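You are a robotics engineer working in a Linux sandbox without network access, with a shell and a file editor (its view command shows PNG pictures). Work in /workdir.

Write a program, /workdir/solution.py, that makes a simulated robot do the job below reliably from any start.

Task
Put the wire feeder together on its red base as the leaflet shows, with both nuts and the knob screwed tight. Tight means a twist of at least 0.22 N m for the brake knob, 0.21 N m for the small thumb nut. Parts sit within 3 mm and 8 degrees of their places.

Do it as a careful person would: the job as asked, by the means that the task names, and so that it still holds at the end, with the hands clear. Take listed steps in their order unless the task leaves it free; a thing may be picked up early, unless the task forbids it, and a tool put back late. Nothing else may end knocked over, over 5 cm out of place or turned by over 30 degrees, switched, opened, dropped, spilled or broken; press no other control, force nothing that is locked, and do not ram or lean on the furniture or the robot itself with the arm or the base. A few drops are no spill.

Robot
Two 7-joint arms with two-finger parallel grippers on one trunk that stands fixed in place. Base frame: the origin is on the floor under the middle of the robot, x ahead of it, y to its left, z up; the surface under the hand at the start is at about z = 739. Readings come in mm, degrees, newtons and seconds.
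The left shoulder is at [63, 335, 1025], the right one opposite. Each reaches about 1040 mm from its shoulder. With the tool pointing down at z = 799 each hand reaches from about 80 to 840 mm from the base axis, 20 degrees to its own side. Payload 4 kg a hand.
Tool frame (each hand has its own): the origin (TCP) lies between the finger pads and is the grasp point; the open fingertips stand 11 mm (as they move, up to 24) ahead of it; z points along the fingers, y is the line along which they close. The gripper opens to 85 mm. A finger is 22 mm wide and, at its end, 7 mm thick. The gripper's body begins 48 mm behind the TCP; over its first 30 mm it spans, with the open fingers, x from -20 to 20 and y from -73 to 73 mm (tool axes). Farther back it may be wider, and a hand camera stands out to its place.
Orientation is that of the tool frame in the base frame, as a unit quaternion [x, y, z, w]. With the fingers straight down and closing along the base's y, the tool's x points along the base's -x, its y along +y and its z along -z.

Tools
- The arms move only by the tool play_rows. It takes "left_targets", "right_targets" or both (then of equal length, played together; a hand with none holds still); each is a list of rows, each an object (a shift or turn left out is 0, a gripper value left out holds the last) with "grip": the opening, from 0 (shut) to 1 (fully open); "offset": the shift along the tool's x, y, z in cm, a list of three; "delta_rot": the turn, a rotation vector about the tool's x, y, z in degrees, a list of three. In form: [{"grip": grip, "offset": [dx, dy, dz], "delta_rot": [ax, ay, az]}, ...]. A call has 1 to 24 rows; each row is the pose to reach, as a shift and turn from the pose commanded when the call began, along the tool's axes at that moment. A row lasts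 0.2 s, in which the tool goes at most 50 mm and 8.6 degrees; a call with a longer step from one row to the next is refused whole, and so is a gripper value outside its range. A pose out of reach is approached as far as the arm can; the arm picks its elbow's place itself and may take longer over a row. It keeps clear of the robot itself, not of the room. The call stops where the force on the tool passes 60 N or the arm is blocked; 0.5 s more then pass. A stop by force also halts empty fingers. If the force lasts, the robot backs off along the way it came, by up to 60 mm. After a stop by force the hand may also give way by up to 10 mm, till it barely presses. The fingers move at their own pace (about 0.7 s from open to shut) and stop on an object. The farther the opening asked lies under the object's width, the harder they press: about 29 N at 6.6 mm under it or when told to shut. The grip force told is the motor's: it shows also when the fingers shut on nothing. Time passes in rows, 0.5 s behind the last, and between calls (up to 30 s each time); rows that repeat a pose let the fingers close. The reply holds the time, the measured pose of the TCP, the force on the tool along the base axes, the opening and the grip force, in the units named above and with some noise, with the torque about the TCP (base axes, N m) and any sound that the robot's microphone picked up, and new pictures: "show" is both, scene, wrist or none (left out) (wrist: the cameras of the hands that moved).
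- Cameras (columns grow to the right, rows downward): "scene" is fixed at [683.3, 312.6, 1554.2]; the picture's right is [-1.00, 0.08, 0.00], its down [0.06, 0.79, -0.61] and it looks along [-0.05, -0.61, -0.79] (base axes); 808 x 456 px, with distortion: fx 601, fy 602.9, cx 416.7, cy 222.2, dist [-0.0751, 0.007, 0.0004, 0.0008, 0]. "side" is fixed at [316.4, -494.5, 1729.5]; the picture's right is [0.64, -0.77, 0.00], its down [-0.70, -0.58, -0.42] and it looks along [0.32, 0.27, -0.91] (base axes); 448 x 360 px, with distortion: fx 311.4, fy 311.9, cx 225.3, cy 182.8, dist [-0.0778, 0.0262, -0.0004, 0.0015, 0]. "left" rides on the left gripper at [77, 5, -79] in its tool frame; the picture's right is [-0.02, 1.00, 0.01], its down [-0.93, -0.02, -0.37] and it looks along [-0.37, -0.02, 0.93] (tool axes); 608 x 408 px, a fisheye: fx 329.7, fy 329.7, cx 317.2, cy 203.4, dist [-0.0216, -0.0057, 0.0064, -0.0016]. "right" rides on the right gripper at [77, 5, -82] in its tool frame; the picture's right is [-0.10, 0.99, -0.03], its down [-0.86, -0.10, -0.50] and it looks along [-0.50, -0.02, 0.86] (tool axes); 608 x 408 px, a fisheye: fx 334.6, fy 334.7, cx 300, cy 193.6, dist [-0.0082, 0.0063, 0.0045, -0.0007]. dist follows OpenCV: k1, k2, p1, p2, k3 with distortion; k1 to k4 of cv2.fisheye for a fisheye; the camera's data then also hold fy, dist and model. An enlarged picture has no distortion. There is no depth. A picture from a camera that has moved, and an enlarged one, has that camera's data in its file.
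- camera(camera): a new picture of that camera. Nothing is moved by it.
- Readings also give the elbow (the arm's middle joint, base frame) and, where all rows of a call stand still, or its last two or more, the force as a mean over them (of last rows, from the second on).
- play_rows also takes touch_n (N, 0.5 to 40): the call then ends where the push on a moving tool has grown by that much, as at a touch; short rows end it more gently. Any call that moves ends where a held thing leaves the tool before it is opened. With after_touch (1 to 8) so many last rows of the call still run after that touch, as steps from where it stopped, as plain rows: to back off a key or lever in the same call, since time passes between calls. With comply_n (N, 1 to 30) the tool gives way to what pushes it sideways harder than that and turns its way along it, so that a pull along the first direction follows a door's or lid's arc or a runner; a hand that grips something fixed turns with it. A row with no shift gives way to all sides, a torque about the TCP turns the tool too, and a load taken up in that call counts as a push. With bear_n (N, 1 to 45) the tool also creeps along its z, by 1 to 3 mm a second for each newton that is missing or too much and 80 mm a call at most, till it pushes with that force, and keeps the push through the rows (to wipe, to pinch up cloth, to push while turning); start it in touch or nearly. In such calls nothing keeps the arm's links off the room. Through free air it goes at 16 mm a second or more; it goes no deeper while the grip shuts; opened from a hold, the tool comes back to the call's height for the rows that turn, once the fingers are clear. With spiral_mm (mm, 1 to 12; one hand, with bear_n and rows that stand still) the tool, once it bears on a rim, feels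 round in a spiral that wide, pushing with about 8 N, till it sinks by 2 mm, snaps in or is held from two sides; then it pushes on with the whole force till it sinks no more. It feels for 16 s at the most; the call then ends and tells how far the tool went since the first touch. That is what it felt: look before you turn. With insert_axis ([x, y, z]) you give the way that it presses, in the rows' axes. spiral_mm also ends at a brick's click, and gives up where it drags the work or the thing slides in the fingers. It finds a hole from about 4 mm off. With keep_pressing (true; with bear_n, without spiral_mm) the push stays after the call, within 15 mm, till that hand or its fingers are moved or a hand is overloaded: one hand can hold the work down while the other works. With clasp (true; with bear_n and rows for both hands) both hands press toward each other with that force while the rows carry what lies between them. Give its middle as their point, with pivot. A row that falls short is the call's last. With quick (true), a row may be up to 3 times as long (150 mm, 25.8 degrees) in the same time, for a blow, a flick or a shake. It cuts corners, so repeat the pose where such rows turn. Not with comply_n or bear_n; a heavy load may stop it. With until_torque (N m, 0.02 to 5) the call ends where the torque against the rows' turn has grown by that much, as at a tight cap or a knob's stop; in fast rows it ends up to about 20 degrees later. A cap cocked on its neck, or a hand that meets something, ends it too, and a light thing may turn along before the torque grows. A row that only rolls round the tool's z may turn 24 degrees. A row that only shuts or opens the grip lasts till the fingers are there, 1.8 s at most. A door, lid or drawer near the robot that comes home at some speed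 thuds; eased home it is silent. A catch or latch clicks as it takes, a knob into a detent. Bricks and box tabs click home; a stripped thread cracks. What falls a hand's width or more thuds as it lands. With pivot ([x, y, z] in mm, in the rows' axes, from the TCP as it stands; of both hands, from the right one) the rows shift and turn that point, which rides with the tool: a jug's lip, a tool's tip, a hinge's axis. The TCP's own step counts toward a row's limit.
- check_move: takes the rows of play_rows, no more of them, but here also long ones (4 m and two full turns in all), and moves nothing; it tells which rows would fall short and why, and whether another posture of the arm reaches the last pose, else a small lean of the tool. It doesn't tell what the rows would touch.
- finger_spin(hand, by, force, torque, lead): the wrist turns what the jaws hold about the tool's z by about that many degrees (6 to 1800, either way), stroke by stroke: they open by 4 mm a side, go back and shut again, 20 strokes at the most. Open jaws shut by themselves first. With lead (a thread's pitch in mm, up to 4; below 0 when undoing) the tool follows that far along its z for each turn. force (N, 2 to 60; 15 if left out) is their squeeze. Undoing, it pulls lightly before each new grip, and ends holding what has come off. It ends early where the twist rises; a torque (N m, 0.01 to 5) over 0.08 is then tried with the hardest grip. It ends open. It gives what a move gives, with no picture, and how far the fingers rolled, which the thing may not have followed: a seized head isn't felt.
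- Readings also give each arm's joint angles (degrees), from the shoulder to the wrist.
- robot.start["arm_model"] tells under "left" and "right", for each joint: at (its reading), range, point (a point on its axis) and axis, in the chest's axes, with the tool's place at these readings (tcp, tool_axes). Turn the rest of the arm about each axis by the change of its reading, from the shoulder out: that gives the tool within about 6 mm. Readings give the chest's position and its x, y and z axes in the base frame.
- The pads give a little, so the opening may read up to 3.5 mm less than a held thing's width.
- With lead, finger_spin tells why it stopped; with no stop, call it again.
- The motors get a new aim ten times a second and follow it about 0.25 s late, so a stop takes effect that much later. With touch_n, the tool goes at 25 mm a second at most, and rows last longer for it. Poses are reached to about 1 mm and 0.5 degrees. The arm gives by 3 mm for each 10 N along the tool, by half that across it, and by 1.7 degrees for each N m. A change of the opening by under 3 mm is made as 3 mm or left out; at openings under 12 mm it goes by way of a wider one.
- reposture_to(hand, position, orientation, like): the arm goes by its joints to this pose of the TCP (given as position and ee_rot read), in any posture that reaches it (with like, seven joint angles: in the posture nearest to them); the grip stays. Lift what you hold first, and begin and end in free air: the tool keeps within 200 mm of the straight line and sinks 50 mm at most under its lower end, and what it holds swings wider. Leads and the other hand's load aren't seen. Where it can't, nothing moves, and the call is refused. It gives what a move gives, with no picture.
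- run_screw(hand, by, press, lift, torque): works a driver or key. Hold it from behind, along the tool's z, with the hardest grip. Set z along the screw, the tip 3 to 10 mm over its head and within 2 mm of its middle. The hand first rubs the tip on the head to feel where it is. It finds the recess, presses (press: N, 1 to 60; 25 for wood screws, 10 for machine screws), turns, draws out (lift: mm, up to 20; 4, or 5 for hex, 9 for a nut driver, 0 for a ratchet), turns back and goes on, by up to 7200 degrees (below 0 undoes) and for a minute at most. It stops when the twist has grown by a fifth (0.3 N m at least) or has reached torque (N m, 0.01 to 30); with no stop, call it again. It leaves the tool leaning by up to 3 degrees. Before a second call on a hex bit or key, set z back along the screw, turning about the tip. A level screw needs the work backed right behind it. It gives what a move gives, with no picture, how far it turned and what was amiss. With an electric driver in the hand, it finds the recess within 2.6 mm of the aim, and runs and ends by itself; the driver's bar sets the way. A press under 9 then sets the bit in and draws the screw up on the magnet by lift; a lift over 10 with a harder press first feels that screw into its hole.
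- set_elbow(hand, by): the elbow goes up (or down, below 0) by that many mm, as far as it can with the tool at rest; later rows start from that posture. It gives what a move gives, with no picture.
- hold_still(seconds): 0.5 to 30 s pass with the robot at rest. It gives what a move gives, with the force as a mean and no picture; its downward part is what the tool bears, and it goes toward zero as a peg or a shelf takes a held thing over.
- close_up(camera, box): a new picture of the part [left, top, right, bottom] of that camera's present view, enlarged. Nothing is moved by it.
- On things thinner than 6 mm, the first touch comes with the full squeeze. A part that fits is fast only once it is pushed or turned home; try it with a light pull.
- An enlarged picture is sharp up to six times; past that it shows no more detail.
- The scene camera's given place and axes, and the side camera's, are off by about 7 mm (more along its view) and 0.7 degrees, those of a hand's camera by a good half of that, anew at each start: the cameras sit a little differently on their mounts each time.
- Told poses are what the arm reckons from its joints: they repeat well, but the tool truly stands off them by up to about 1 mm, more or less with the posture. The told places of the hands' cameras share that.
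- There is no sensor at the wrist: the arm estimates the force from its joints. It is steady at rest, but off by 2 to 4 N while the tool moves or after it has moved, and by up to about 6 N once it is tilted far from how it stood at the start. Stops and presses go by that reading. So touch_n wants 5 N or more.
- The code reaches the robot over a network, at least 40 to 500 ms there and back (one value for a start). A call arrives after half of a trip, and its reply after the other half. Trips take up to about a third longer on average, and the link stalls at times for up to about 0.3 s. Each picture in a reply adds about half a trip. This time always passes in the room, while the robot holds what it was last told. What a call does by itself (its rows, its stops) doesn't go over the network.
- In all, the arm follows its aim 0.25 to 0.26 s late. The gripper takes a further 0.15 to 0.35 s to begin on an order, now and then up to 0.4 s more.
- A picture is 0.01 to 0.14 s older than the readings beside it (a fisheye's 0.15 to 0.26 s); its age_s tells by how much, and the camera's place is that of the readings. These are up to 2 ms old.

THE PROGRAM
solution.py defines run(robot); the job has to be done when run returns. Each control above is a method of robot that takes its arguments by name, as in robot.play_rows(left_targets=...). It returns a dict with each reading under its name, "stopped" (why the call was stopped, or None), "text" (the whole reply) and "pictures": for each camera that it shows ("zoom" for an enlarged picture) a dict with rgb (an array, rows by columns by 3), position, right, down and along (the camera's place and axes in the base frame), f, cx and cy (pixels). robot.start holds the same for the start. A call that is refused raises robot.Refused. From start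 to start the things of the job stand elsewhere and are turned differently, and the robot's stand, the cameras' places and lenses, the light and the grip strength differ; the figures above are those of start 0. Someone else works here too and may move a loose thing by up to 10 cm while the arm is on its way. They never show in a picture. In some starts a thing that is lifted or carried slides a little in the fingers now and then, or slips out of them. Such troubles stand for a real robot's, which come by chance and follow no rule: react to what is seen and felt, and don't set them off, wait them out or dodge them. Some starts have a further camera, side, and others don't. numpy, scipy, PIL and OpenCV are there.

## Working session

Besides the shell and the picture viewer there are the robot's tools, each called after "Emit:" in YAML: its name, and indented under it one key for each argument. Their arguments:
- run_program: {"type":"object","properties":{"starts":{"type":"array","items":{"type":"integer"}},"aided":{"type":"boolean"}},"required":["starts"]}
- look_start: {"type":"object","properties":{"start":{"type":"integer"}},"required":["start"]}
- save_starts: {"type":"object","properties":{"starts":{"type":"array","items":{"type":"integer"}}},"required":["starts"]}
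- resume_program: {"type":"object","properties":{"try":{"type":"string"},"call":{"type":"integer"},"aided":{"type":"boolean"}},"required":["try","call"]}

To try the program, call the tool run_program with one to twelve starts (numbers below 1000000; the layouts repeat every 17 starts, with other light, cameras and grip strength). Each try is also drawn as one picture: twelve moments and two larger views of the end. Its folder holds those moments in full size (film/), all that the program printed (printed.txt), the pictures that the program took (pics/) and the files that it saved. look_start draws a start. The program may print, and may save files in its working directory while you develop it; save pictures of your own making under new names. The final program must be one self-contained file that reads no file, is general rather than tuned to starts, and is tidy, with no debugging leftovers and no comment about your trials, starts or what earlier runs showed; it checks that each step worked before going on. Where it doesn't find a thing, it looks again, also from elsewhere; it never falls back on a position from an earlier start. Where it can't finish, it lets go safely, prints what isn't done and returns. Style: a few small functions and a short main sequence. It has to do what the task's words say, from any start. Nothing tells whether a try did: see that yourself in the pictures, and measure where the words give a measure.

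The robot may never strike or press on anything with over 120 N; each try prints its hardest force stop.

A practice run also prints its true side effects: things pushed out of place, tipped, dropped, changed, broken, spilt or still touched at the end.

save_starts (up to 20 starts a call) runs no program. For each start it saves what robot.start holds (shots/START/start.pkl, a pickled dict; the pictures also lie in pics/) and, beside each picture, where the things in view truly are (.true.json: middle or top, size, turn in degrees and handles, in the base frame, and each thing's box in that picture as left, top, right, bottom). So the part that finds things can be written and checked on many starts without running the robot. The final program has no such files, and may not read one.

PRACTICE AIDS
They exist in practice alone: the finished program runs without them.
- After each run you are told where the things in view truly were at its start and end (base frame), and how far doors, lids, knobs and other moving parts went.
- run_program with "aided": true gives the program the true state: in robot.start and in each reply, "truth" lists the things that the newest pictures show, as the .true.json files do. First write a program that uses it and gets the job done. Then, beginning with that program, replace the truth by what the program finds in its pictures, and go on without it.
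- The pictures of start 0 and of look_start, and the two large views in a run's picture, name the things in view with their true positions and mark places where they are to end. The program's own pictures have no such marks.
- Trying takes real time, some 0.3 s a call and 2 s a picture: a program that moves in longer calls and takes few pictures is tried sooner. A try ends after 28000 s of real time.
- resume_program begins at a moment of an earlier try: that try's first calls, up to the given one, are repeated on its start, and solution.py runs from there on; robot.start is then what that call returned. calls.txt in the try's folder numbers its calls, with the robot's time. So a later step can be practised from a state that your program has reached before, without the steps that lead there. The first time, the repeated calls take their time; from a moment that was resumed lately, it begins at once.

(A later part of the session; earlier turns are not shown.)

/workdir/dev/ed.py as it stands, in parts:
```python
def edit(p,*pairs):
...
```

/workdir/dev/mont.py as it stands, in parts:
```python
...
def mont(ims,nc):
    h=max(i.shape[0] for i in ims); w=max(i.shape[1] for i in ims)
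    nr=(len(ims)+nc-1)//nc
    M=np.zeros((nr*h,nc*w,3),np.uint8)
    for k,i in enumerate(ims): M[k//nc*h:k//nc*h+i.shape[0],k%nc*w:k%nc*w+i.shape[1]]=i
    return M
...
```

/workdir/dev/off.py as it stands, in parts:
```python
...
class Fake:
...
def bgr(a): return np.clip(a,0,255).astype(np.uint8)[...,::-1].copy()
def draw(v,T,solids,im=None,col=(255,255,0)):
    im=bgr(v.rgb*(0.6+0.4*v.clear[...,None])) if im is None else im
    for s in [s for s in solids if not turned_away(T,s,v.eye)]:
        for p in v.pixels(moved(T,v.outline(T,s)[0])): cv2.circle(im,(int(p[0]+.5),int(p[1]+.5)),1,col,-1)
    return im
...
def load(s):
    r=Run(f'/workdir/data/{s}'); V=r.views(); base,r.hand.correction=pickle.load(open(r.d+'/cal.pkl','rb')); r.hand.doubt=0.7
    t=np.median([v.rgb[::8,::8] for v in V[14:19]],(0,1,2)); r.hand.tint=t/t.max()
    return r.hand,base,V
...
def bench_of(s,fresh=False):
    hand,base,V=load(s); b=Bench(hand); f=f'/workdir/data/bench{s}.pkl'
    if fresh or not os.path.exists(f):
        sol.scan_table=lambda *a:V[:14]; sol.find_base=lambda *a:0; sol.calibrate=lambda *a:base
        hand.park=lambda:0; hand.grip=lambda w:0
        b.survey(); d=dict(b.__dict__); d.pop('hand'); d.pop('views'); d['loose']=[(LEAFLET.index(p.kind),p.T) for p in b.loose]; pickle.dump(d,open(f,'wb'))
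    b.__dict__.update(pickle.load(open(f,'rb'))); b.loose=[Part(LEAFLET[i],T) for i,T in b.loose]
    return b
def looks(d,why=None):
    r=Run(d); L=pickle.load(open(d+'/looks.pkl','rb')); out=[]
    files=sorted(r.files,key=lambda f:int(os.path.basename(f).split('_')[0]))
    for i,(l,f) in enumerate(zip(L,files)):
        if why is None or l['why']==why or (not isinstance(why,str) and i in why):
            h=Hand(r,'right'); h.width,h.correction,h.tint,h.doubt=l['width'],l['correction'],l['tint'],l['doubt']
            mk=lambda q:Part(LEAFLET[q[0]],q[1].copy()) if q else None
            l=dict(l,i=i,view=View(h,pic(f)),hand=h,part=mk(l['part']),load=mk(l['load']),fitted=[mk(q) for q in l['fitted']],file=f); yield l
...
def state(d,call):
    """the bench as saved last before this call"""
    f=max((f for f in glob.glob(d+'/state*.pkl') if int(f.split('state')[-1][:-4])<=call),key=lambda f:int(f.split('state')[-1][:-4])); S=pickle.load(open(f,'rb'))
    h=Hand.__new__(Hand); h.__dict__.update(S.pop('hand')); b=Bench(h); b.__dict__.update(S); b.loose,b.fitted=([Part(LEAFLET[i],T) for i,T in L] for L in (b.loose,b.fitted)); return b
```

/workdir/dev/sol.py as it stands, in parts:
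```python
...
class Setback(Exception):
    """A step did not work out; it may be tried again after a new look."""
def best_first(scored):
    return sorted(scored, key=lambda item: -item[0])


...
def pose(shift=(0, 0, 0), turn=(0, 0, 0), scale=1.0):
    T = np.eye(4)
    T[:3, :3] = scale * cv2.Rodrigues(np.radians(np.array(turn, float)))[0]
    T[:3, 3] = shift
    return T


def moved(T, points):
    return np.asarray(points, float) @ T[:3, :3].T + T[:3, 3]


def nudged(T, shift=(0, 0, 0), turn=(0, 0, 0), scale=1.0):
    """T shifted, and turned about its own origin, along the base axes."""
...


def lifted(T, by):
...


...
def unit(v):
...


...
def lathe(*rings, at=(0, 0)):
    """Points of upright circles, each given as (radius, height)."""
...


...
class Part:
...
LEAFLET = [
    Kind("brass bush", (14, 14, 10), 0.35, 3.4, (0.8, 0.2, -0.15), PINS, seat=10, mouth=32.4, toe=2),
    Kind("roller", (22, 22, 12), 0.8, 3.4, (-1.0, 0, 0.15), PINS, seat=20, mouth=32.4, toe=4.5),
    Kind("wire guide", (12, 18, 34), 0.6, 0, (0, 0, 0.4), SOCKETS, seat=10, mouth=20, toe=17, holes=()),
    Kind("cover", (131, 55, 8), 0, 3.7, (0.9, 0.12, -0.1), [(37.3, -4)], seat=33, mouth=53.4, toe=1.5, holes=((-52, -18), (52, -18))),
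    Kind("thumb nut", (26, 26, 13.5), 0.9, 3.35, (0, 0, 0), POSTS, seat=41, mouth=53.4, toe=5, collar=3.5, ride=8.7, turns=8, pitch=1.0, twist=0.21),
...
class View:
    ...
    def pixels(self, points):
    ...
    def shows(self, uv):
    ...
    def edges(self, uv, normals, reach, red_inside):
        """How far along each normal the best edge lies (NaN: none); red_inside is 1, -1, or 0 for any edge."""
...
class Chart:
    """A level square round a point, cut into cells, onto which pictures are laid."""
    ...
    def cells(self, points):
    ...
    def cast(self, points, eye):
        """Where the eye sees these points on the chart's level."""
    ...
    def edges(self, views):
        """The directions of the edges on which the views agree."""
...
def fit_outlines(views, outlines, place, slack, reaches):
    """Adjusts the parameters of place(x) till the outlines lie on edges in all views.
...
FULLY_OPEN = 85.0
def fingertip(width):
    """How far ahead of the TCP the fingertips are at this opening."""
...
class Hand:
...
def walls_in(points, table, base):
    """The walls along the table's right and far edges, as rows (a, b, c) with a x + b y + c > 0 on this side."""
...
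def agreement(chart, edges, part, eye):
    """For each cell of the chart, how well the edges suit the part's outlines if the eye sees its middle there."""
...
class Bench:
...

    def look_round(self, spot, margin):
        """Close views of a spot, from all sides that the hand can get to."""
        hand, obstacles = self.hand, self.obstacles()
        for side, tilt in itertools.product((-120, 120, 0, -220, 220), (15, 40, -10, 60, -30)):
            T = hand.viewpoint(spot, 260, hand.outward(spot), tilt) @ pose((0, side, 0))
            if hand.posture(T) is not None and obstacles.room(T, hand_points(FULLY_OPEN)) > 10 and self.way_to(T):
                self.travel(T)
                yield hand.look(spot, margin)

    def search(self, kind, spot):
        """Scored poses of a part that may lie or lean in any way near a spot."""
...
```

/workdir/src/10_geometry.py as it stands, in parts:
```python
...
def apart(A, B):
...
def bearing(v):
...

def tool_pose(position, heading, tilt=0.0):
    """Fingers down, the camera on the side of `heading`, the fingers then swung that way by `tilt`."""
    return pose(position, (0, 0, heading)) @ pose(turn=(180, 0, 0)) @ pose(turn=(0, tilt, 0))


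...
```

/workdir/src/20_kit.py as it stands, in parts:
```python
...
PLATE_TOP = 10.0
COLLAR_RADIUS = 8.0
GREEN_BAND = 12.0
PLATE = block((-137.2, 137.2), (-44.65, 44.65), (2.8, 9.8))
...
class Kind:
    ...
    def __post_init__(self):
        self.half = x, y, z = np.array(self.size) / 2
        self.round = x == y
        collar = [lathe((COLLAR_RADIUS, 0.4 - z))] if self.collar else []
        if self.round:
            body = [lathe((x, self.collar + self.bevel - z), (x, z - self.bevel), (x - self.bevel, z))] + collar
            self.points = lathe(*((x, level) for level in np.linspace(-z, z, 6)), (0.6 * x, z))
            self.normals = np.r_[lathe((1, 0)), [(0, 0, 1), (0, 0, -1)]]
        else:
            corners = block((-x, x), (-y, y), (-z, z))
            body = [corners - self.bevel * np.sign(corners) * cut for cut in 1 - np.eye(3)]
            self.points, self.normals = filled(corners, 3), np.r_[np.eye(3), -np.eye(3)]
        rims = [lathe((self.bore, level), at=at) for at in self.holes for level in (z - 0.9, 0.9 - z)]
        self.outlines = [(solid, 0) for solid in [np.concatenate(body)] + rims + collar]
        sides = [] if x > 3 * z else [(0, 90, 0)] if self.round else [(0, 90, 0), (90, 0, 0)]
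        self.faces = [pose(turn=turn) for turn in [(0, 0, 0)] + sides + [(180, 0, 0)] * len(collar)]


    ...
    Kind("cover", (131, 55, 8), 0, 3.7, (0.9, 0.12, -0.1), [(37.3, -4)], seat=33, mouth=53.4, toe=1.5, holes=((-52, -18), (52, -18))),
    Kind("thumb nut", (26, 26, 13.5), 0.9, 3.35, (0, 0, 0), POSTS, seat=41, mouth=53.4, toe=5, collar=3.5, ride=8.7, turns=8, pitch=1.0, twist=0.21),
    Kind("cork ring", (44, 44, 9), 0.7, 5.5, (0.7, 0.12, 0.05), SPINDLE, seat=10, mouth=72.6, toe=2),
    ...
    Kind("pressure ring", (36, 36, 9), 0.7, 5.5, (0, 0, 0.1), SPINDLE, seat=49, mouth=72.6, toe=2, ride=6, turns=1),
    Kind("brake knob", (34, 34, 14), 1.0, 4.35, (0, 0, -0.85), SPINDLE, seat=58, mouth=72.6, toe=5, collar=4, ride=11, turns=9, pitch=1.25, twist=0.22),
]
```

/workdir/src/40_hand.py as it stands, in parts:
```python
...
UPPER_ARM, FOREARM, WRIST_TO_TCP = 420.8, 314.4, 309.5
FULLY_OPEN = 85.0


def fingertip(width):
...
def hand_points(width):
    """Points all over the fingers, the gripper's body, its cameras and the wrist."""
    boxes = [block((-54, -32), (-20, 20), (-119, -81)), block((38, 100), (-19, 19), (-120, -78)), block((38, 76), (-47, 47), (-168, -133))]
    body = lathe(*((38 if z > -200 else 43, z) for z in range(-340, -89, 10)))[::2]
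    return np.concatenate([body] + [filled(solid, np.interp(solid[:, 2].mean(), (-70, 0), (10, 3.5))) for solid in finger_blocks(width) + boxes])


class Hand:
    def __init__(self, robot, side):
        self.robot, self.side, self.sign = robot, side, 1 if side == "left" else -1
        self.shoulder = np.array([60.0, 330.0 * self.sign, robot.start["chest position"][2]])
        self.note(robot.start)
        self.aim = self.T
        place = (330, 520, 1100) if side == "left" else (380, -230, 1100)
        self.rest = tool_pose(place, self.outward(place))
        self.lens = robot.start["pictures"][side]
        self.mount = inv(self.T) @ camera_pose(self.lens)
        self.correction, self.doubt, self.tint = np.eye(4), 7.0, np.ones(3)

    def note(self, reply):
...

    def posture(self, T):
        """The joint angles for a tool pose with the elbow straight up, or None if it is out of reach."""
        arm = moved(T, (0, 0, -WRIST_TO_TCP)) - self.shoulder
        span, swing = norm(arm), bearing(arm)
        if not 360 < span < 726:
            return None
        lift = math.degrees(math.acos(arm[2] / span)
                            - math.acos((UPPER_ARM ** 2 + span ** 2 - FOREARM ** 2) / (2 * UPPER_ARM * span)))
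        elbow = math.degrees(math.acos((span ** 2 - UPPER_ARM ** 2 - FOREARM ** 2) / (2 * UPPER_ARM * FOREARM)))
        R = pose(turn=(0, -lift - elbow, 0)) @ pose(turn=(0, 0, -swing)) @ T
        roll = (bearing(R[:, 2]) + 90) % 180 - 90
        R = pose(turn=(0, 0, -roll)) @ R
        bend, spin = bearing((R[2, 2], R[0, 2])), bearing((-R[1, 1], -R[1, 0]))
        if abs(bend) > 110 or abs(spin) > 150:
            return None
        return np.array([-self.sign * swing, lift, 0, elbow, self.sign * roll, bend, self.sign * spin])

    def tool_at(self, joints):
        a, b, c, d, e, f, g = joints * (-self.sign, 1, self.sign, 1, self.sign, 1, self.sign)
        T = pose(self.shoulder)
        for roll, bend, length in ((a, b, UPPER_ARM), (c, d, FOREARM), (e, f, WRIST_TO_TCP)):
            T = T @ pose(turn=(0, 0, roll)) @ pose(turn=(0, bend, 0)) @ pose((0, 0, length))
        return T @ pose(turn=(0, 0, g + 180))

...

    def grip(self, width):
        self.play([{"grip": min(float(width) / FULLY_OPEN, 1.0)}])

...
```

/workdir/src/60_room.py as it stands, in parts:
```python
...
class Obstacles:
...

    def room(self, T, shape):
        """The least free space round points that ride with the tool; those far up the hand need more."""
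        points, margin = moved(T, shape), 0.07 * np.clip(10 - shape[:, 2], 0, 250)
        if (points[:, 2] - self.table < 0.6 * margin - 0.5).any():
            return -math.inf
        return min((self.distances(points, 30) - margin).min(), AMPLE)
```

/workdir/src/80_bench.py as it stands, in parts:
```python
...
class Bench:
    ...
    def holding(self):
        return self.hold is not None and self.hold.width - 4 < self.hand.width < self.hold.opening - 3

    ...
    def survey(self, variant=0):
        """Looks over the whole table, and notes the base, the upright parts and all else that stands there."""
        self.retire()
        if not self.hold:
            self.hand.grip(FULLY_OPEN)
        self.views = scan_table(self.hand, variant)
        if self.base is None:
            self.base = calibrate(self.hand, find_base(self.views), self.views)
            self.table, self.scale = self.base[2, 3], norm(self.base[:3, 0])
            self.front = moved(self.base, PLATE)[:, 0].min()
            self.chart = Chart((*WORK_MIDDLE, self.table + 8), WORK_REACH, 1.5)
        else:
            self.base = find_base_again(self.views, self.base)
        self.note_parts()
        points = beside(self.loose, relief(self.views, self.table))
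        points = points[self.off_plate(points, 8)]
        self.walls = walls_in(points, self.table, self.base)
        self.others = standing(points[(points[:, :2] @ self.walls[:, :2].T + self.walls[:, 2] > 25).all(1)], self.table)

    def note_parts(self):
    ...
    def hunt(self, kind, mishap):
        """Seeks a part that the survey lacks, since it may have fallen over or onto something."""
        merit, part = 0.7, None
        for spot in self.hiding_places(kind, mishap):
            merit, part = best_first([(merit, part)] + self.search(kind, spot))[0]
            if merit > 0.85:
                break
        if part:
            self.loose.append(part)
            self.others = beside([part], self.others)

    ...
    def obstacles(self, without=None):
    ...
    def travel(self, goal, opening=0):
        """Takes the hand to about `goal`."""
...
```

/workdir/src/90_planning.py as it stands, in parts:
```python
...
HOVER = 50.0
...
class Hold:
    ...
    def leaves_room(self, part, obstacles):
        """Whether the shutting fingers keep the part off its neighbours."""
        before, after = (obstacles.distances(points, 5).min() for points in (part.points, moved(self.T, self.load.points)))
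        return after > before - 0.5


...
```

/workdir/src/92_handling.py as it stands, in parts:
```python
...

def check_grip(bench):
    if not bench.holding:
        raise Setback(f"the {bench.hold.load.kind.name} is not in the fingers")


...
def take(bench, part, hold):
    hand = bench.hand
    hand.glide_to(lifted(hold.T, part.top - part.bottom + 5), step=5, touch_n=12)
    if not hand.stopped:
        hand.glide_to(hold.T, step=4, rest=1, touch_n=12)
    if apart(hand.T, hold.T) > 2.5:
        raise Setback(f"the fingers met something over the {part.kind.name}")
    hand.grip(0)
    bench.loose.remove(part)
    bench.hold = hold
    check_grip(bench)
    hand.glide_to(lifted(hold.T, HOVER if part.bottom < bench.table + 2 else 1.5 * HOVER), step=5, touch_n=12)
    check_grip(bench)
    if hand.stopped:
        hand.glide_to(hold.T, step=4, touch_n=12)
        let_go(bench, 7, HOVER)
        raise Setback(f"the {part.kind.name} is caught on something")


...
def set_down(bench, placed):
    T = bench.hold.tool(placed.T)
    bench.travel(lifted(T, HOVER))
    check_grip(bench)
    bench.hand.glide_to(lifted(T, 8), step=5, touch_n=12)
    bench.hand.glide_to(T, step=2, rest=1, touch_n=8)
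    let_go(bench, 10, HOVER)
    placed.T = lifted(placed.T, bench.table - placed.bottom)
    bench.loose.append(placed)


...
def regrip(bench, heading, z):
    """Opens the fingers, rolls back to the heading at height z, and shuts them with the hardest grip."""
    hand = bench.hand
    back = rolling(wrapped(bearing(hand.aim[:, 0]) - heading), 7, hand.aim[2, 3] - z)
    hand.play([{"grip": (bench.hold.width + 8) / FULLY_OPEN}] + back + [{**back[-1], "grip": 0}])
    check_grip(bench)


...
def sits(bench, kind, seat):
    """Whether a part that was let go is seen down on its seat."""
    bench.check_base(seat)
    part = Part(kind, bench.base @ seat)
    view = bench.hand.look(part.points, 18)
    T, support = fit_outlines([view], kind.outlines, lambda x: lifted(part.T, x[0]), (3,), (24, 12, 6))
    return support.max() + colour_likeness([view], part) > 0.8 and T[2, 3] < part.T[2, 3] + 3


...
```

View /workdir/view/a.png

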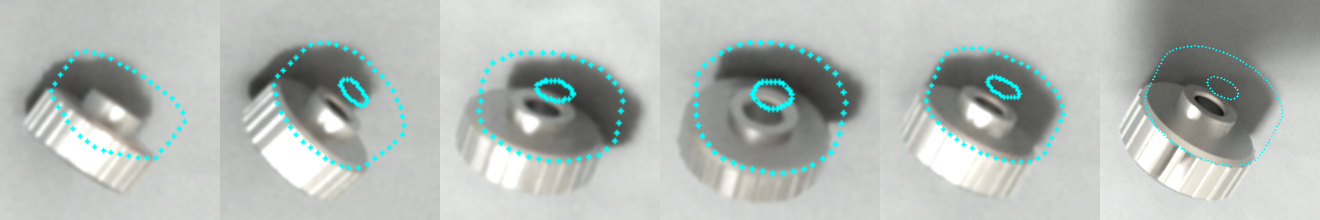

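```bash
cd /workdir && grep -A12 "MESS.*knob" runs/032_start26/log.txt | grep -v glide | cut -c1-150; cat > /tmp/a.py <<'E'
import sys; sys.path.insert(0,'/workdir/dev')
from off import *
d='/workdir/runs/035_start42'; L=list(looks(d,[222,*range(237,242)])); b=state(d,L[1]['call']); V=[l['view'] for l in L]
k=LEAFLET[4]; z=6.75
G=pose((411,-134,b.table+13),(0,-90,0),b.scale)
for cr,ch in ((4.6,3.5),(5,3.5),(5.4,3.5),(5.8,3.5),(5.4,4),(5.4,3.5)):
    O=[(s,0) for s in (lathe((12.1,ch-z),(13,ch+.9-z),(13,z-.9),(12.1,z)),lathe((3.35,0.9-z)),lathe((cr,0.4-z)),lathe((12.1,ch-z)))]
    T,sup=fit_outlines(V,O,lambda x:nudged(G,x[:3],x[3:]),(5,5,5,15,15,15),(16,10,8,5,3))
    print(cr,ch,sup,T[:3,3],unit(T[:3,2]),T[2,3]-b.table)
ims=[]
for v in V:
    c=v.pixels(T[:3,3]).astype(int); h=int(np.ptp(v.pixels(moved(T,k.points)),axis=0).max()*0.7); 
    ims.append(draw(v,T,[s for s,_ in O],bgr(v.rgb*1.5))[c[1]-h:c[1]+h,c[0]-h:c[0]+h]); ims[-1]=cv2.resize(ims[-1],(320,320))
cv2.imwrite('/workdir/view/a.png',mont(ims[:4],4))
E
python3 /tmp/a.py
```

```text
c1624 z375 MESS over brake knob
c1629 z376 inspect [515.38 61.67] moved [0.38 0.67] up 1 sup [0.95 0.73] True
c1629 z376 take tilt 48 bank 0 open 14.0 q [46. 53. 0. 123. -13. -43. 1.]
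c1633 z376 set_down [527.69 -80. 750.74] 0
c1641 z376 SETBACK there is no free way for the hand [0.83 0.64 0.01] [0.86 0.61 0.01]
c1683 z389 survey base [623.57 -157.26 733.55] -110.83 0.9941 parts
4.6 3.5 [0.84 0.82 0.5  0.84] [ 412.36 -133.95  749.32] [-1.    0.07  0.01] 12.153995739489233
5 3.5 [0.82 0.86 0.35 0.86] [ 412.37 -133.94  749.32] [-1.    0.07  0.01] 12.152801146584807
5.4 3.5 [0.86 0.84 0.44 0.78] [ 412.47 -133.94  749.38] [-1.    0.08  0.02] 12.21086749523056
5.8 3.5 [0.78 0.8  0.65 0.84] [ 412.33 -133.98  749.22] [-1.    0.07  0.01] 12.057109454328383
5.4 4 [0.87 0.84 0.7  0.87] [ 412.93 -133.89  749.56] [-1.    0.07  0.01] 12.394471140481642
5.4 3.5 [0.86 0.84 0.44 0.78] [ 412.47 -133.94  749.38] [-1.    0.08  0.02] 12.21086749523056
```

View /workdir/view/a.png

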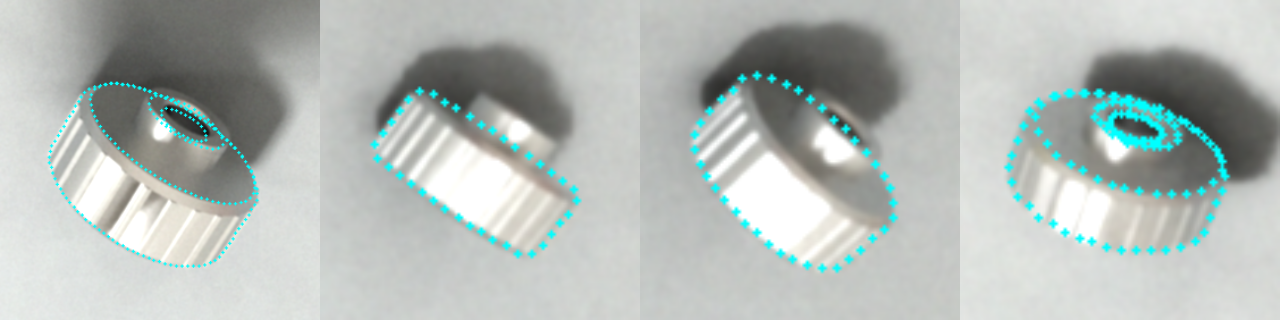

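```bash
cd /workdir && cat > /tmp/a.py <<'E'
import sys; sys.path.insert(0,'/workdir/dev')
from off import *
d='/workdir/runs/035_start42'; L=list(looks(d,[222,*range(237,242)])); b=state(d,L[1]['call']); V=[l['view'] for l in L]
k=LEAFLET[4]
G=pose((412.6,-134,b.table+12.4),(0,0,-4))@pose(turn=(0,-90,0),scale=b.scale)
def model(R,H,cr,ch,bv):
    z=H/2; return [(s,0) for s in (lathe((R-bv,ch-z),(R,ch+bv-z),(R,z-bv),(R-bv,z)),lathe((3.35,0.9-z)),lathe((cr,0.2-z)),lathe((R-bv,ch-z)))]
def ev(p):
    T,sup=fit_outlines(V,model(*p),lambda x:nudged(G,x[:3],x[3:]),(5,5,5,15,15,15),(10,6,4,2)); return sup.mean(),T,sup
p=np.array([13,13.5,5.4,4,.9]); best=ev(p)[0]
for st in (.4,.2,.2):
  for i in range(5):
    for s in (st,-st):
        while True:
            q=p.copy(); q[i]+=s
            if i==3: q[1]+=s
            m=ev(q)[0]
            if m<=best: break
            best,p=m,q
  print(p,best)
m,T,sup=ev(p); print(sup,T[2,3]-b.table); O=model(*p)
ims=[]
for v in V:
    c=v.pixels(T[:3,3]).astype(int); h=int(np.ptp(v.pixels(moved(T,k.points)),axis=0).max()*0.7); 
    ims.append(draw(v,T,[s for s,_ in O]+[lathe((p[2],-p[1]/2),(p[2],p[3]-p[1]/2))],bgr(v.rgb*1.5))[c[1]-h:c[1]+h,c[0]-h:c[0]+h]); ims[-1]=cv2.resize(ims[-1],(320,320))
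cv2.imwrite('/workdir/view/a.png',mont(ims[:4],4))
t=[x for l in pickle.load(open(d+'/looks.pkl','rb')) if l['truth'] for x in (l['truth']['things'] if isinstance(l['truth'],dict) else l['truth']) if 'nut' in x['name'] or 'knob' in x['name']]
print({x['name']:x['size'] for x in t}, b.scale)
E
python3 /tmp/a.py
```

```text
[13.  14.3  5.8  4.4  1.3] 0.7856830484248485
[13.  14.3  5.8  4.4  1.3] 0.7856830484248485
[13.  14.3  5.8  4.4  1.3] 0.7856830484248485
[0.7  0.84 0.85 0.76] 12.269458217663328
{} 0.997302220214303
```

View /workdir/view/a.png

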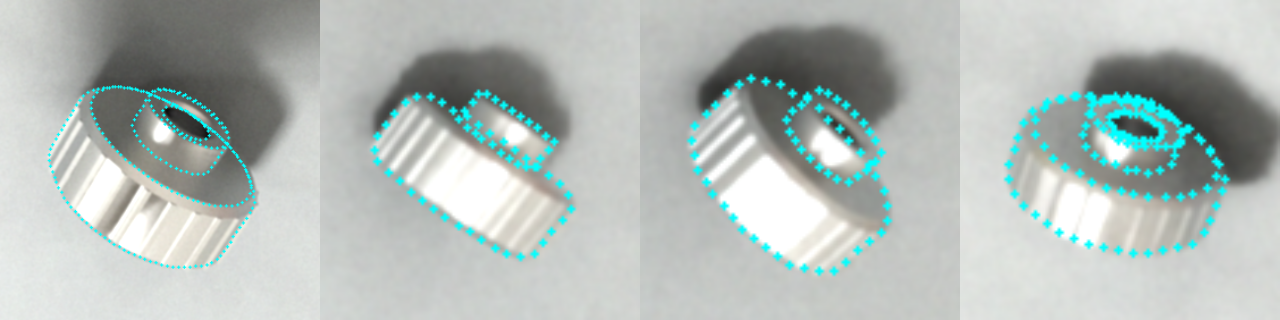

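```bash
cd /workdir
cat > /tmp/a.py <<'E'
import glob,re,collections,numpy as np
num=lambda s:[float(x) for x in re.findall(r'-?\d+\.?\d*',s)]
H=collections.defaultdict(list); Ld=collections.defaultdict(list)
for f in glob.glob('/workdir/runs/03*/log.txt')+glob.glob('/workdir/runs/026*/log.txt'):
    for l in open(f):
        w=l.split(' ',2)[-1]
        if re.match(r'[A-Z ]+ \(',w): head=w.split(' (')[0]
        if w.startswith('height'): H[head].append(num(w)[0])
        if w.startswith('load d'): Ld[head].append(num(w)[2])
for k in H: print(k,len(H[k]),np.percentile(H[k],[0,5,50,95,100]).round(1),np.percentile(Ld[k],[0,25,50,75,100]).round(1))
E
python3 /tmp/a.py; python3 - <<'E'
import sys; sys.path.insert(0,'/workdir/dev')
from off import *
d='/workdir/runs/032_start26'; ims=[]
for l in looks(d,range(377,392)):
    v=l['view']; c=v.pixels(np.array([527.7,-80,750])).astype(int)
    if v.shows(c[None]) and 45<c.min() and c.max()<560: ims.append(cv2.resize(bgr(v.rgb*1.8)[c[1]-45:c[1]+45,c[0]-45:c[0]+45],(220,220)))
print(len(ims)); cv2.imwrite('/workdir/view/a.png',mont(ims[:6],6))
E
tail -12 runs/032_start26/log.txt | cut -c1-150
```

```text
BRASS BUSH 68 [-1.3 -1.1 -0.4  1.   1.9] [-1.7 -0.6 -0.3  0.1  0.8]
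ROLLER 65 [-1.  -0.6  0.   0.7  1.2] [-1.7 -0.5 -0.1  0.2  1.1]
WIRE GUIDE 26 [-0.5 -0.4  0.3  1.1  2.5] [-0.8 -0.2 -0.1  0.2  1.9]
COVER 11 [-0.7 -0.5  0.1  1.1  1.7] [-1.4 -0.5 -0.4 -0.2  0.5]
THUMB NUT 18 [-0.6 -0.4  1.2  1.7  1.8] [-1.4 -1.  -0.5 -0.3  0.4]
CORK RING 8 [-0.8 -0.6  0.   1.   1. ] [-0.4  0.   0.2  0.4  0.5]
SPOOL 8 [-0.4 -0.4  0.1  0.5  0.5] [-0.2  0.1  0.4  0.5  0.7]
PRESSURE RING 8 [-0.2 -0.2  0.9  3.9  4.1] [-0.5 -0.2  0.1  0.3  0.5]
BRAKE KNOB 8 [-1.3 -0.8  0.3  1.5  1.8] [-1.7 -0.3  0.1  0.3  0.7]
5
c1785 z397 stroke -0.27 z 818.9 F [-3.0, 2.1, -2.0] w 33.3 42.5 q [10.7 63.3 -36.4 52.1 33.7 72.9 42.6]
c1787 z397 stop: play_rows stopped in row 2 (right hand): the torque grew by the amount asked; the commanded pose is now the measured one [657.2 -68.8
c1787 z397 stroke -0.34 z 819.9 F [-4.0, 1.6, -0.4] w 33.3 42.5 q [10.7 63.3 -36.3 52. 33.5 73.1 43.2]
c1789 z397 stop: play_rows stopped in row 2 (right hand): the torque grew by the amount asked; the commanded pose is now the measured one [656.9 -68.6
c1789 z397 stroke -0.24 z 819.1 F [-2.4, 3.9, 1.2] w 33.3 42.6 q [10.7 63.3 -36.1 52. 33.3 73. 43.2]
c1791 z397 stop: play_rows stopped in row 2 (right hand): the torque grew by the amount asked; the commanded pose is now the measured one [656.9 -68.5
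c1791 z397 screwed True calls 9 grip 42.8
c1793 z397 .glide let_go off [0.2 -0.1 0.24] rot [0.08 -0.09 1.06] F [-1.7, 2.5, -3.2] q3 -36.4
c1795 z398 base d [-0.38 0.08] -0.19 sup [0.93 0.9] True
c1797 z399 height -1.31 sup [0.83 0.75] True
c1798 z399 .glide level_to off [-0.13 0.14 0.4] rot [0.08 -0.09 0.97] F [-2.0, 2.3, -0.6] q3 -36.5
c1799 z399 END cpu 613 fitted 19
```

View /workdir/view/a.png

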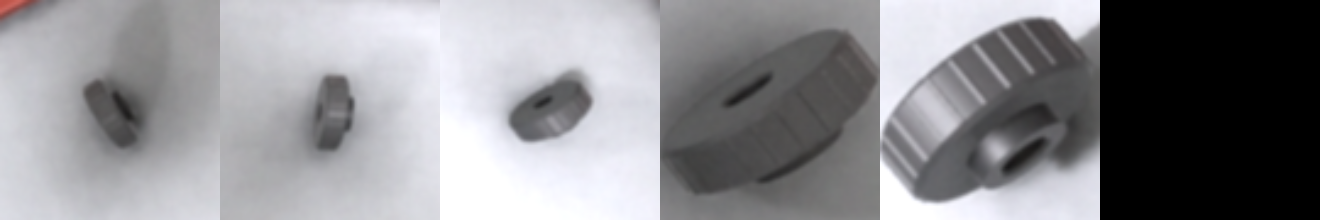

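```bash
cd /workdir && cat dev/ed.py && cat > /tmp/e.py <<'E'
import sys; sys.path.insert(0,'/workdir/dev')
from ed import edit
edit('src/20_kit.py',
('COLLAR_RADIUS = 8.0\n',''),
('''        collar = [lathe((COLLAR_RADIUS, 0.4 - z))] if self.collar else []
        if self.round:
            body = [lathe((x, self.collar + self.bevel - z), (x, z - self.bevel), (x - self.bevel, z))] + collar
''','''        under = self.collar - z
        collar = [lathe((1.68 * self.bore, 0.2 - z)), lathe((x - self.bevel, under))] if self.collar else []
        if self.round:
            body = [lathe((x - self.bevel, under), (x, under + self.bevel), (x, z - self.bevel), (x - self.bevel, z))]
'''),
('[(180, 0, 0)] * len(collar)','[(180, 0, 0)] * bool(collar)'),
('(26, 26, 13.5), 0.9','(26, 26, 14), 1.0'),('collar=3.5','collar=4'))
edit('src/10_geometry.py',
('def tool_pose(','''def roll_bend_roll(T):
    """The turns about z, y and z that make up the turn of T; the first is under a right angle."""
    roll = (bearing(T[:, 2]) + 90) % 180 - 90
    T = pose(turn=(0, 0, -roll)) @ T
    return roll, bearing((T[2, 2], T[0, 2])), bearing((T[1, 1], T[1, 0]))


def tool_pose('''))
edit('src/40_hand.py',
('FULLY_OPEN = 85.0\n','FULLY_OPEN = 85.0\nELBOW_ROOM = 150.0\n'),
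('''        self.note(robot.start)
''','''        self.senses, self.wall = np.array([-self.sign, 1] + [self.sign, 1] * 2 + [self.sign]), np.array([0, 0, math.inf])
        self.note(robot.start)
'''),
(('    def posture(self, T):','        T = pose(self.shoulder)\n'),'''    def posture(self, T):
        """The joint angles for a tool pose, with the elbow up or leaning in from the wall; None if it is out of reach."""
        arm = moved(T, (0, 0, -WRIST_TO_TCP)) - self.shoulder
        span = norm(arm)
        if not 360 < span < 726:
            return None
        spread = math.acos((UPPER_ARM ** 2 + span ** 2 - FOREARM ** 2) / (2 * UPPER_ARM * span))
        elbow = math.degrees(math.acos((span ** 2 - UPPER_ARM ** 2 - FOREARM ** 2) / (2 * UPPER_ARM * FOREARM)))
        upper = pose(self.shoulder, (0, 0, bearing(arm))) @ pose(turn=(0, math.degrees(math.acos(arm[2] / span) - spread), 0))
        lack = ELBOW_ROOM - self.wall @ (*moved(upper, (0, 0, UPPER_ARM))[:2], 1)
        if lack > 0:
            lean = math.asin(min(lack / (UPPER_ARM * math.sin(spread)), 0.9))
            upper = nudged(upper, turn=self.sign * math.degrees(lean) * arm / span)
        wrist = roll_bend_roll(inv(upper @ pose(turn=(0, elbow, 0))) @ T @ pose(turn=(0, 0, 180)))
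        joints = np.array([*roll_bend_roll(upper), elbow, *wrist])
        return joints * self.senses if (abs(joints) <= (90, 120, 90, 140, 90, 110, 150)).all() else None

    def tool_at(self, joints):
        a, b, c, d, e, f, g = joints * self.senses
'''),
('''    def grip(self, width):''','''    def keep_elbow_in(self):
        """Raises the elbow again once it has sagged toward the wall, as it does when the tool is rolled to and fro."""
        if self.joints[2] < -20:
            self.note(self.robot.set_elbow(hand=self.side, by=150))

    def grip(self, width):'''),
('38 if z > -200 else 43','38 if z > -200 else 43 if z > -250 else 52'))
edit('src/80_bench.py',
('self.hold.width - 4 < self.hand.width < self.hold.opening - 3','abs(self.hand.width - self.hold.width) < 4'),
('''        self.walls = walls_in(points, self.table, self.base)
''','''        self.walls = walls_in(points, self.table, self.base)
        self.hand.wall = self.walls[0]
'''),
('merit, part = 0.7, None','merit, part = 0.77, None'))
edit('src/92_handling.py',
('''[{**back[-1], "grip": 0}])
''','''[{**back[-1], "grip": 0}])
    hand.keep_elbow_in()
'''),
('T[2, 3] < part.T[2, 3] + 3','apart(T, part.T) < 3'))
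E
python3 /tmp/e.py && dev/build.sh dev/dbg.py && sed -n '/def tool_at/,/def outward/p' src/40_hand.py && cat dev/t_plan.py dev/both.sh dev/t_odd.py
```

```text
def edit(p,*pairs):
    p='/workdir/'+p; s=open(p).read()
    for a,b in pairs:
        if isinstance(a,tuple):
            i=s.index(a[0]); j=s.index(a[1],i) if a[1] else len(s); s=s[:i]+b+s[j:]
        else:
            assert s.count(a)==1,(p,a,s.count(a)); s=s.replace(a,b)
    open(p,'w').write(s)
    def tool_at(self, joints):
        a, b, c, d, e, f, g = joints * self.senses
        T = pose(self.shoulder)
        for roll, bend, length in ((a, b, UPPER_ARM), (c, d, FOREARM), (e, f, WRIST_TO_TCP)):
            T = T @ pose(turn=(0, 0, roll)) @ pose(turn=(0, bend, 0)) @ pose((0, 0, length))
        return T @ pose(turn=(0, 0, g + 180))

    def outward(self, point):
import sys; sys.path.insert(0,'/workdir/dev')
from off import *
cv2.setNumThreads(1)
ALL=pickle.load(open('/workdir/data/all.pkl','rb'))
def tilt_of(T): return round(math.degrees(math.asin(T[2,0])))
for s in map(int,sys.argv[2:]):
    t=time.process_time(); b=bench_of(s,sys.argv[1]=='f'); h=b.hand; out=[f'{time.process_time()-t:.0f}s']; t=time.process_time()
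    def sw(T): h.aim=h.T=T; h.joints=h.posture(T); sw.n+=1
    h.swing_to=sw; h.grip=lambda w:setattr(h,'width',w); sw.n=0; sw(h.rest)
    for k in LEAFLET:
        P=[p for p in b.loose if p.kind is k]
        if len(P)!=len(k.places) or any(norm(ALL[s][k.name]-p.T[:2,3],axis=1).min()>4 for p in P): out.append(f'WRONG {k.name} {[p.T[:2,3] for p in P]}')
        for place in k.places:
            seat=pose((*place,k.seat+k.half[2])); p=min([p for p in b.loose if p.kind is k],key=lambda p:norm(p.T[:2,3]-h.shoulder[:2]))
            try:
                while 1:
                    hold,placed=next_move(b,p,seat); T=hold.T; b.hold=None; b.travel(lifted(T,HOVER),hold.opening); room=b.obstacles(p).room(T,hand_points(round(hold.opening)))
                    if abs(tilt_of(T))>40 or room<9 or hold.opening-hold.width<10: out.append(f'{k.name[-5:]}({p.T[0,3]:.0f},{p.T[1,3]:.0f})t{tilt_of(T)} l{math.degrees(T[2,1]):.0f} r{room:.0f}'+(' SLIDE' if hold.width==0 else ' narrow' if hold.opening-hold.width<10 else ''))
                    b.loose.remove(p); h.width=hold.width; b.hold=hold
                    if not placed: break
                    b.travel(lifted(hold.tool(placed.T),HOVER)); p=placed; b.loose.append(p)
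                st=seating(b,hold,seat); b.travel(lifted(hold.tool(b.base@st),over_base(b,k)))
            except Setback as e:
                out.append(f'FAIL {k.name}({p.T[0,3]:.0f},{p.T[1,3]:.0f}) {str(e)[:16]}')
                if p in b.loose: b.loose.remove(p)
            b.fitted.append(Part(k,seat))
    print(s,sw.n,f'{time.process_time()-t:.0f}s',' | '.join(out),flush=True)
#!/bin/sh
export OMP_NUM_THREADS=1 OPENBLAS_NUM_THREADS=1
(python3 "$@" 0 1 2 3 4 5 6 7 & python3 "$@" 8 9 10 11 12 13 14 15 16; wait) 2>&1 | sort -n -s -k1,1
# plans the recovery of parts lying on other faces at random places
import sys; sys.path.insert(0,'/workdir/dev')
from off import *
cv2.setNumThreads(1)
for s in map(int,sys.argv[2:]):
    rng=np.random.default_rng(s); o=[]; b=bench_of(s); h=b.hand; L=list(b.loose); t0=time.process_time(); N=[]
    def sw(T): h.aim=h.T=T; h.joints=h.posture(T)
    h.swing_to=sw; h.grip=lambda w:setattr(h,'width',w)
    for n in range(int(sys.argv[1])):
        i=rng.choice([0,1,2,4,6,8]); k=LEAFLET[i]; b.fitted=[Part(q,pose((*pl,q.seat+q.half[2]))) for q in LEAFLET[:i] for pl in q.places]
        b.loose=[p for p in L if LEAFLET.index(p.kind)>=i]; src=rng.choice([p for p in L if p.kind is k]); b.loose.remove(src); b.hold=None; sw(h.rest)
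        while 1:
            p=b.resting(k,pose(turn=(0,0,rng.uniform(0,360)))@k.faces[rng.integers(1,len(k.faces))],src.T[:2,3]+rng.normal(0,35,2),b.table)
            if b.off_plate(p.points).all() and b.obstacles().distances(p.points,9).min()>1.5: break
        b.loose.append(p); seat=pose((*k.places[0],k.seat+k.half[2])); d=f'{k.name[-5:]}({p.T[0,3]:.0f},{p.T[1,3]:.0f})u{p.way_up}g{b.obstacles(p).distances(p.points,60).min():.0f}'; m=0
        try:
            while 1:
                hold,placed=next_move(b,p,seat); b.hold=None; b.travel(lifted(hold.T,HOVER),hold.opening); b.loose.remove(p); h.width=hold.width; b.hold=hold
                if not placed: break
                b.travel(lifted(hold.tool(placed.T),HOVER)); p=Part(k,lifted(placed.T,b.table-placed.bottom)); b.loose.append(p); m+=1
                if m>5: raise Setback('loop')
            N.append(m)
        except Setback as e: o.append(f'{d} m{m} {str(e)[9:16]}')
    print(s,f'{time.process_time()-t0:.0f}s',''.join(map(str,N)),' | '.join(o),flush=True)
```

```bash
cd /workdir && cat > /tmp/e.py <<'E'
import sys; sys.path.insert(0,'/workdir/dev')
from ed import edit
edit('src/80_bench.py',
('abs(self.hand.width - self.hold.width) < 4','4 < self.hand.width < self.hold.opening - 2'))
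edit('src/92_handling.py',
('''def check_grip(bench):
    if not bench.holding:
''','''def check_grip(bench, play=4):
    if not bench.holding or abs(bench.hand.width - bench.hold.width) > play:
'''),
('''    hand.grip(0)
    bench.loose.remove(part)
''','''    hand.grip(0)
    if abs(hand.width - hold.width) > 4:
        hand.grip(hold.opening)
        raise Setback(f"the fingers did not shut squarely on the {part.kind.name}")
    bench.loose.remove(part)
'''),
('''    bench.hold = hold
    check_grip(bench)
''','''    bench.hold = hold
'''),
('''    bench.travel(lifted(T, HOVER))
    check_grip(bench)
''','''    bench.travel(lifted(T, HOVER))
    check_grip(bench, play=FULLY_OPEN)
'''))
edit('src/60_room.py',
('''    def room(self, T, shape):''','''    def any_within(self, T, low, high):
        """Whether anything lies in a box that is given in the frame T."""
        near = moved(inv(T), self.tree.data[self.tree.query_ball_point(T[:3, 3], norm(np.subtract(high, low)))])
        return ((near > low) & (near < high)).all(1).any()

    def room(self, T, shape):'''))
edit('src/90_planning.py',
('''        """Whether the shutting fingers keep the part off its neighbours."""
''','''        """Whether the shutting fingers take nothing else, and keep the part off its neighbours."""
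        if obstacles.any_within(self.T, (-12, -self.opening / 2, -48), (12, self.opening / 2, fingertip(self.width))):
            return False
'''))
edit('dev/off.py',("b.loose=[Part(LEAFLET[i],T) for i,T in b.loose]\n","b.loose=[Part(LEAFLET[i],T) for i,T in b.loose]; hand.wall=b.walls[0]\n"),
("for L in (b.loose,b.fitted)); return b","for L in (b.loose,b.fitted)); h.wall=b.walls[0]; h.senses=np.array([1,1,-1,1,-1,1,-1]); return b"))
E
python3 /tmp/e.py && dev/build.sh dev/dbg.py && cat > /tmp/a.py <<'E'
import sys; sys.path.insert(0,'/workdir/dev')
from off import *
b=bench_of(7); h=b.hand; rng=np.random.default_rng(0); E=[]; D=[]
for i in range(3000):
    T=tool_pose((rng.uniform(400,900),rng.uniform(-420,200),rng.uniform(760,1000)),rng.uniform(-130,130),rng.uniform(-40,60)); q=h.posture(T)
    if q is None or h.wall@(*moved(T,(0,0,-309))[:2],1)<70: continue
    E.append(abs(h.tool_at(q)-T).max()); a,c=(q*h.senses)[:2]; D.append((h.wall@(*moved(pose(h.shoulder,(0,0,a))@pose(turn=(0,c,0)),(0,0,UPPER_ARM))[:2],1),q[2]))
print(len(E),max(E),np.percentile(D,[0,1,5,20,50,80,95,100],axis=0).T)
l=Hand(Fake(0),'left'); print(l.posture(l.rest),h.posture(h.rest))
E
python3 /tmp/a.py; python3 dev/t_search.py 035s42:237,272 035s31:359 032s26:390
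```

```text
1426 1.0231815394945443e-12 [[149.24 149.51 149.9  167.68 246.48 333.16 411.81 536.03]
 [ -0.    -0.    -0.    -0.     0.     0.     7.17  36.03]]
[-35.13   2.42   0.    94.07   0.    83.51  -0.  ] [17.35  3.12  0.   93.38  0.   83.5  -0.  ]
035s42 237 thumb nut 5 11s 0.52 c0.78 [ 422. -138.  747.] up-3.0 z-0.05 |
035s42 272 thumb nut 5 10s 0.63 c0.99 [815. -65. 771.] up20.7 z-0.03 |
035s31 359 thumb nut 5 9s 0.74 c0.98 [ 512. -330.  750.] up0.4 z-0.00 |
032s26 390 brake knob 4 5s 0.98 c1.00 [527. -81. 750.] up-0.9 z0.00 |
```

```bash
cd /workdir && cat > /tmp/a.py <<'E'
import sys; sys.path.insert(0,'/workdir/dev')
from off import *
import sol
k=LEAFLET[4]; ims=[]
for d,ix,P in (('035_start42',range(237,242),(412.6,-134)),('035_start31',range(359,364),(512.5,-331))):
    d='/workdir/runs/'+d; L=list(looks(d,ix)); b=state(d,L[0]['call']); V=[l['view'] for l in L]
    R=[]
    for a in range(0,360,15):
        G=pose((*P,b.table+13),(0,0,a))@pose(turn=(0,-90,0),scale=b.scale)
        T,sup=fit_outlines(V,k.outlines,lambda x:nudged(G,x[:3],x[3:]),(5,5,5,15,15,15),(11,8,5,3)); R.append((sup.mean(),a,sup,T))
    for m,a,sup,T in best_first(R)[:4]: print(a,round(m,2),sup,T[:3,3],unit(T[:3,2]))
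    T=best_first(R)[0][3]; p=Part(k,T); size=norm(k.half); chart=Chart(L[0]['spot']-(0,0,9),100+size,size/18)
    print('rough',[round(float(agreement(chart,chart.edges([v]),p,v.eye).T[tuple(chart.cells(chart.cast(T[:3,3],v.eye)))]),2) for v in V])
    q=best_first((lambda: (setattr(b,'look_round',lambda *a:iter(V)), b.search(k,L[0]['spot']-(0,0,20)))[1])())[0][1]
    print('rough found',[round(float(agreement(chart,chart.edges([v]),q,v.eye).T[tuple(chart.cells(chart.cast(q.T[:3,3],v.eye)))]),2) for v in V])
    for v in V:
        c=v.pixels(T[:3,3]).astype(int); h=int(np.ptp(v.pixels(moved(T,k.points)),axis=0).max()*0.9); 
        ims.append(cv2.resize(draw(v,T,[s for s,_ in k.outlines],bgr(v.rgb*1.3))[c[1]-h:c[1]+h,c[0]-h:c[0]+h],(200,200)))
    for v in V[1::2]:
        c=chart.cells(chart.cast(T[:3,3],v.eye)); e=norm(chart.edges([v]),axis=0)[c[1]-30:c[1]+30,c[0]-30:c[0]+30]; ims.append(cv2.resize(bgr(255*np.dstack([e]*3)),(200,200)))
cv2.imwrite('/workdir/view/a.png',mont(ims,7))
E
python3 /tmp/a.py
```

```text
0 0.89 [0.86 0.99 0.85 0.87] [ 412.63 -133.98  749.46] [-1.    0.08  0.01]
15 0.89 [0.86 0.99 0.85 0.87] [ 412.66 -134.    749.47] [-1.    0.08  0.01]
345 0.89 [0.87 0.99 0.85 0.86] [ 412.66 -134.02  749.48] [-1.    0.08  0.01]
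330 0.89 [0.88 0.99 0.83 0.86] [ 412.61 -134.    749.43] [-1.    0.08  0.01]
rough [0.21, 0.25, 0.35, 0.38, 0.17]
rough found [0.19, 0.19, 0.27, 0.23, 0.25]
330 0.81 [0.78 0.86 0.74 0.86] [ 515.34 -332.17  750.69] [-0.85  0.53  0.01]
315 0.8 [0.73 0.9  0.7  0.86] [ 515.34 -332.17  750.68] [-0.84  0.54  0.01]
345 0.7 [0.67 0.82 0.54 0.76] [ 515.05 -332.25  750.51] [-0.86  0.51  0.02]
150 0.7 [0.77 0.62] [ 511.64 -330.05  750.44] [ 0.84 -0.54 -0.  ]
rough [0.2, 0.15, 0.26, 0.32, 0.16]
rough found [0.3, 0.21, 0.23, 0.22, 0.15]
```

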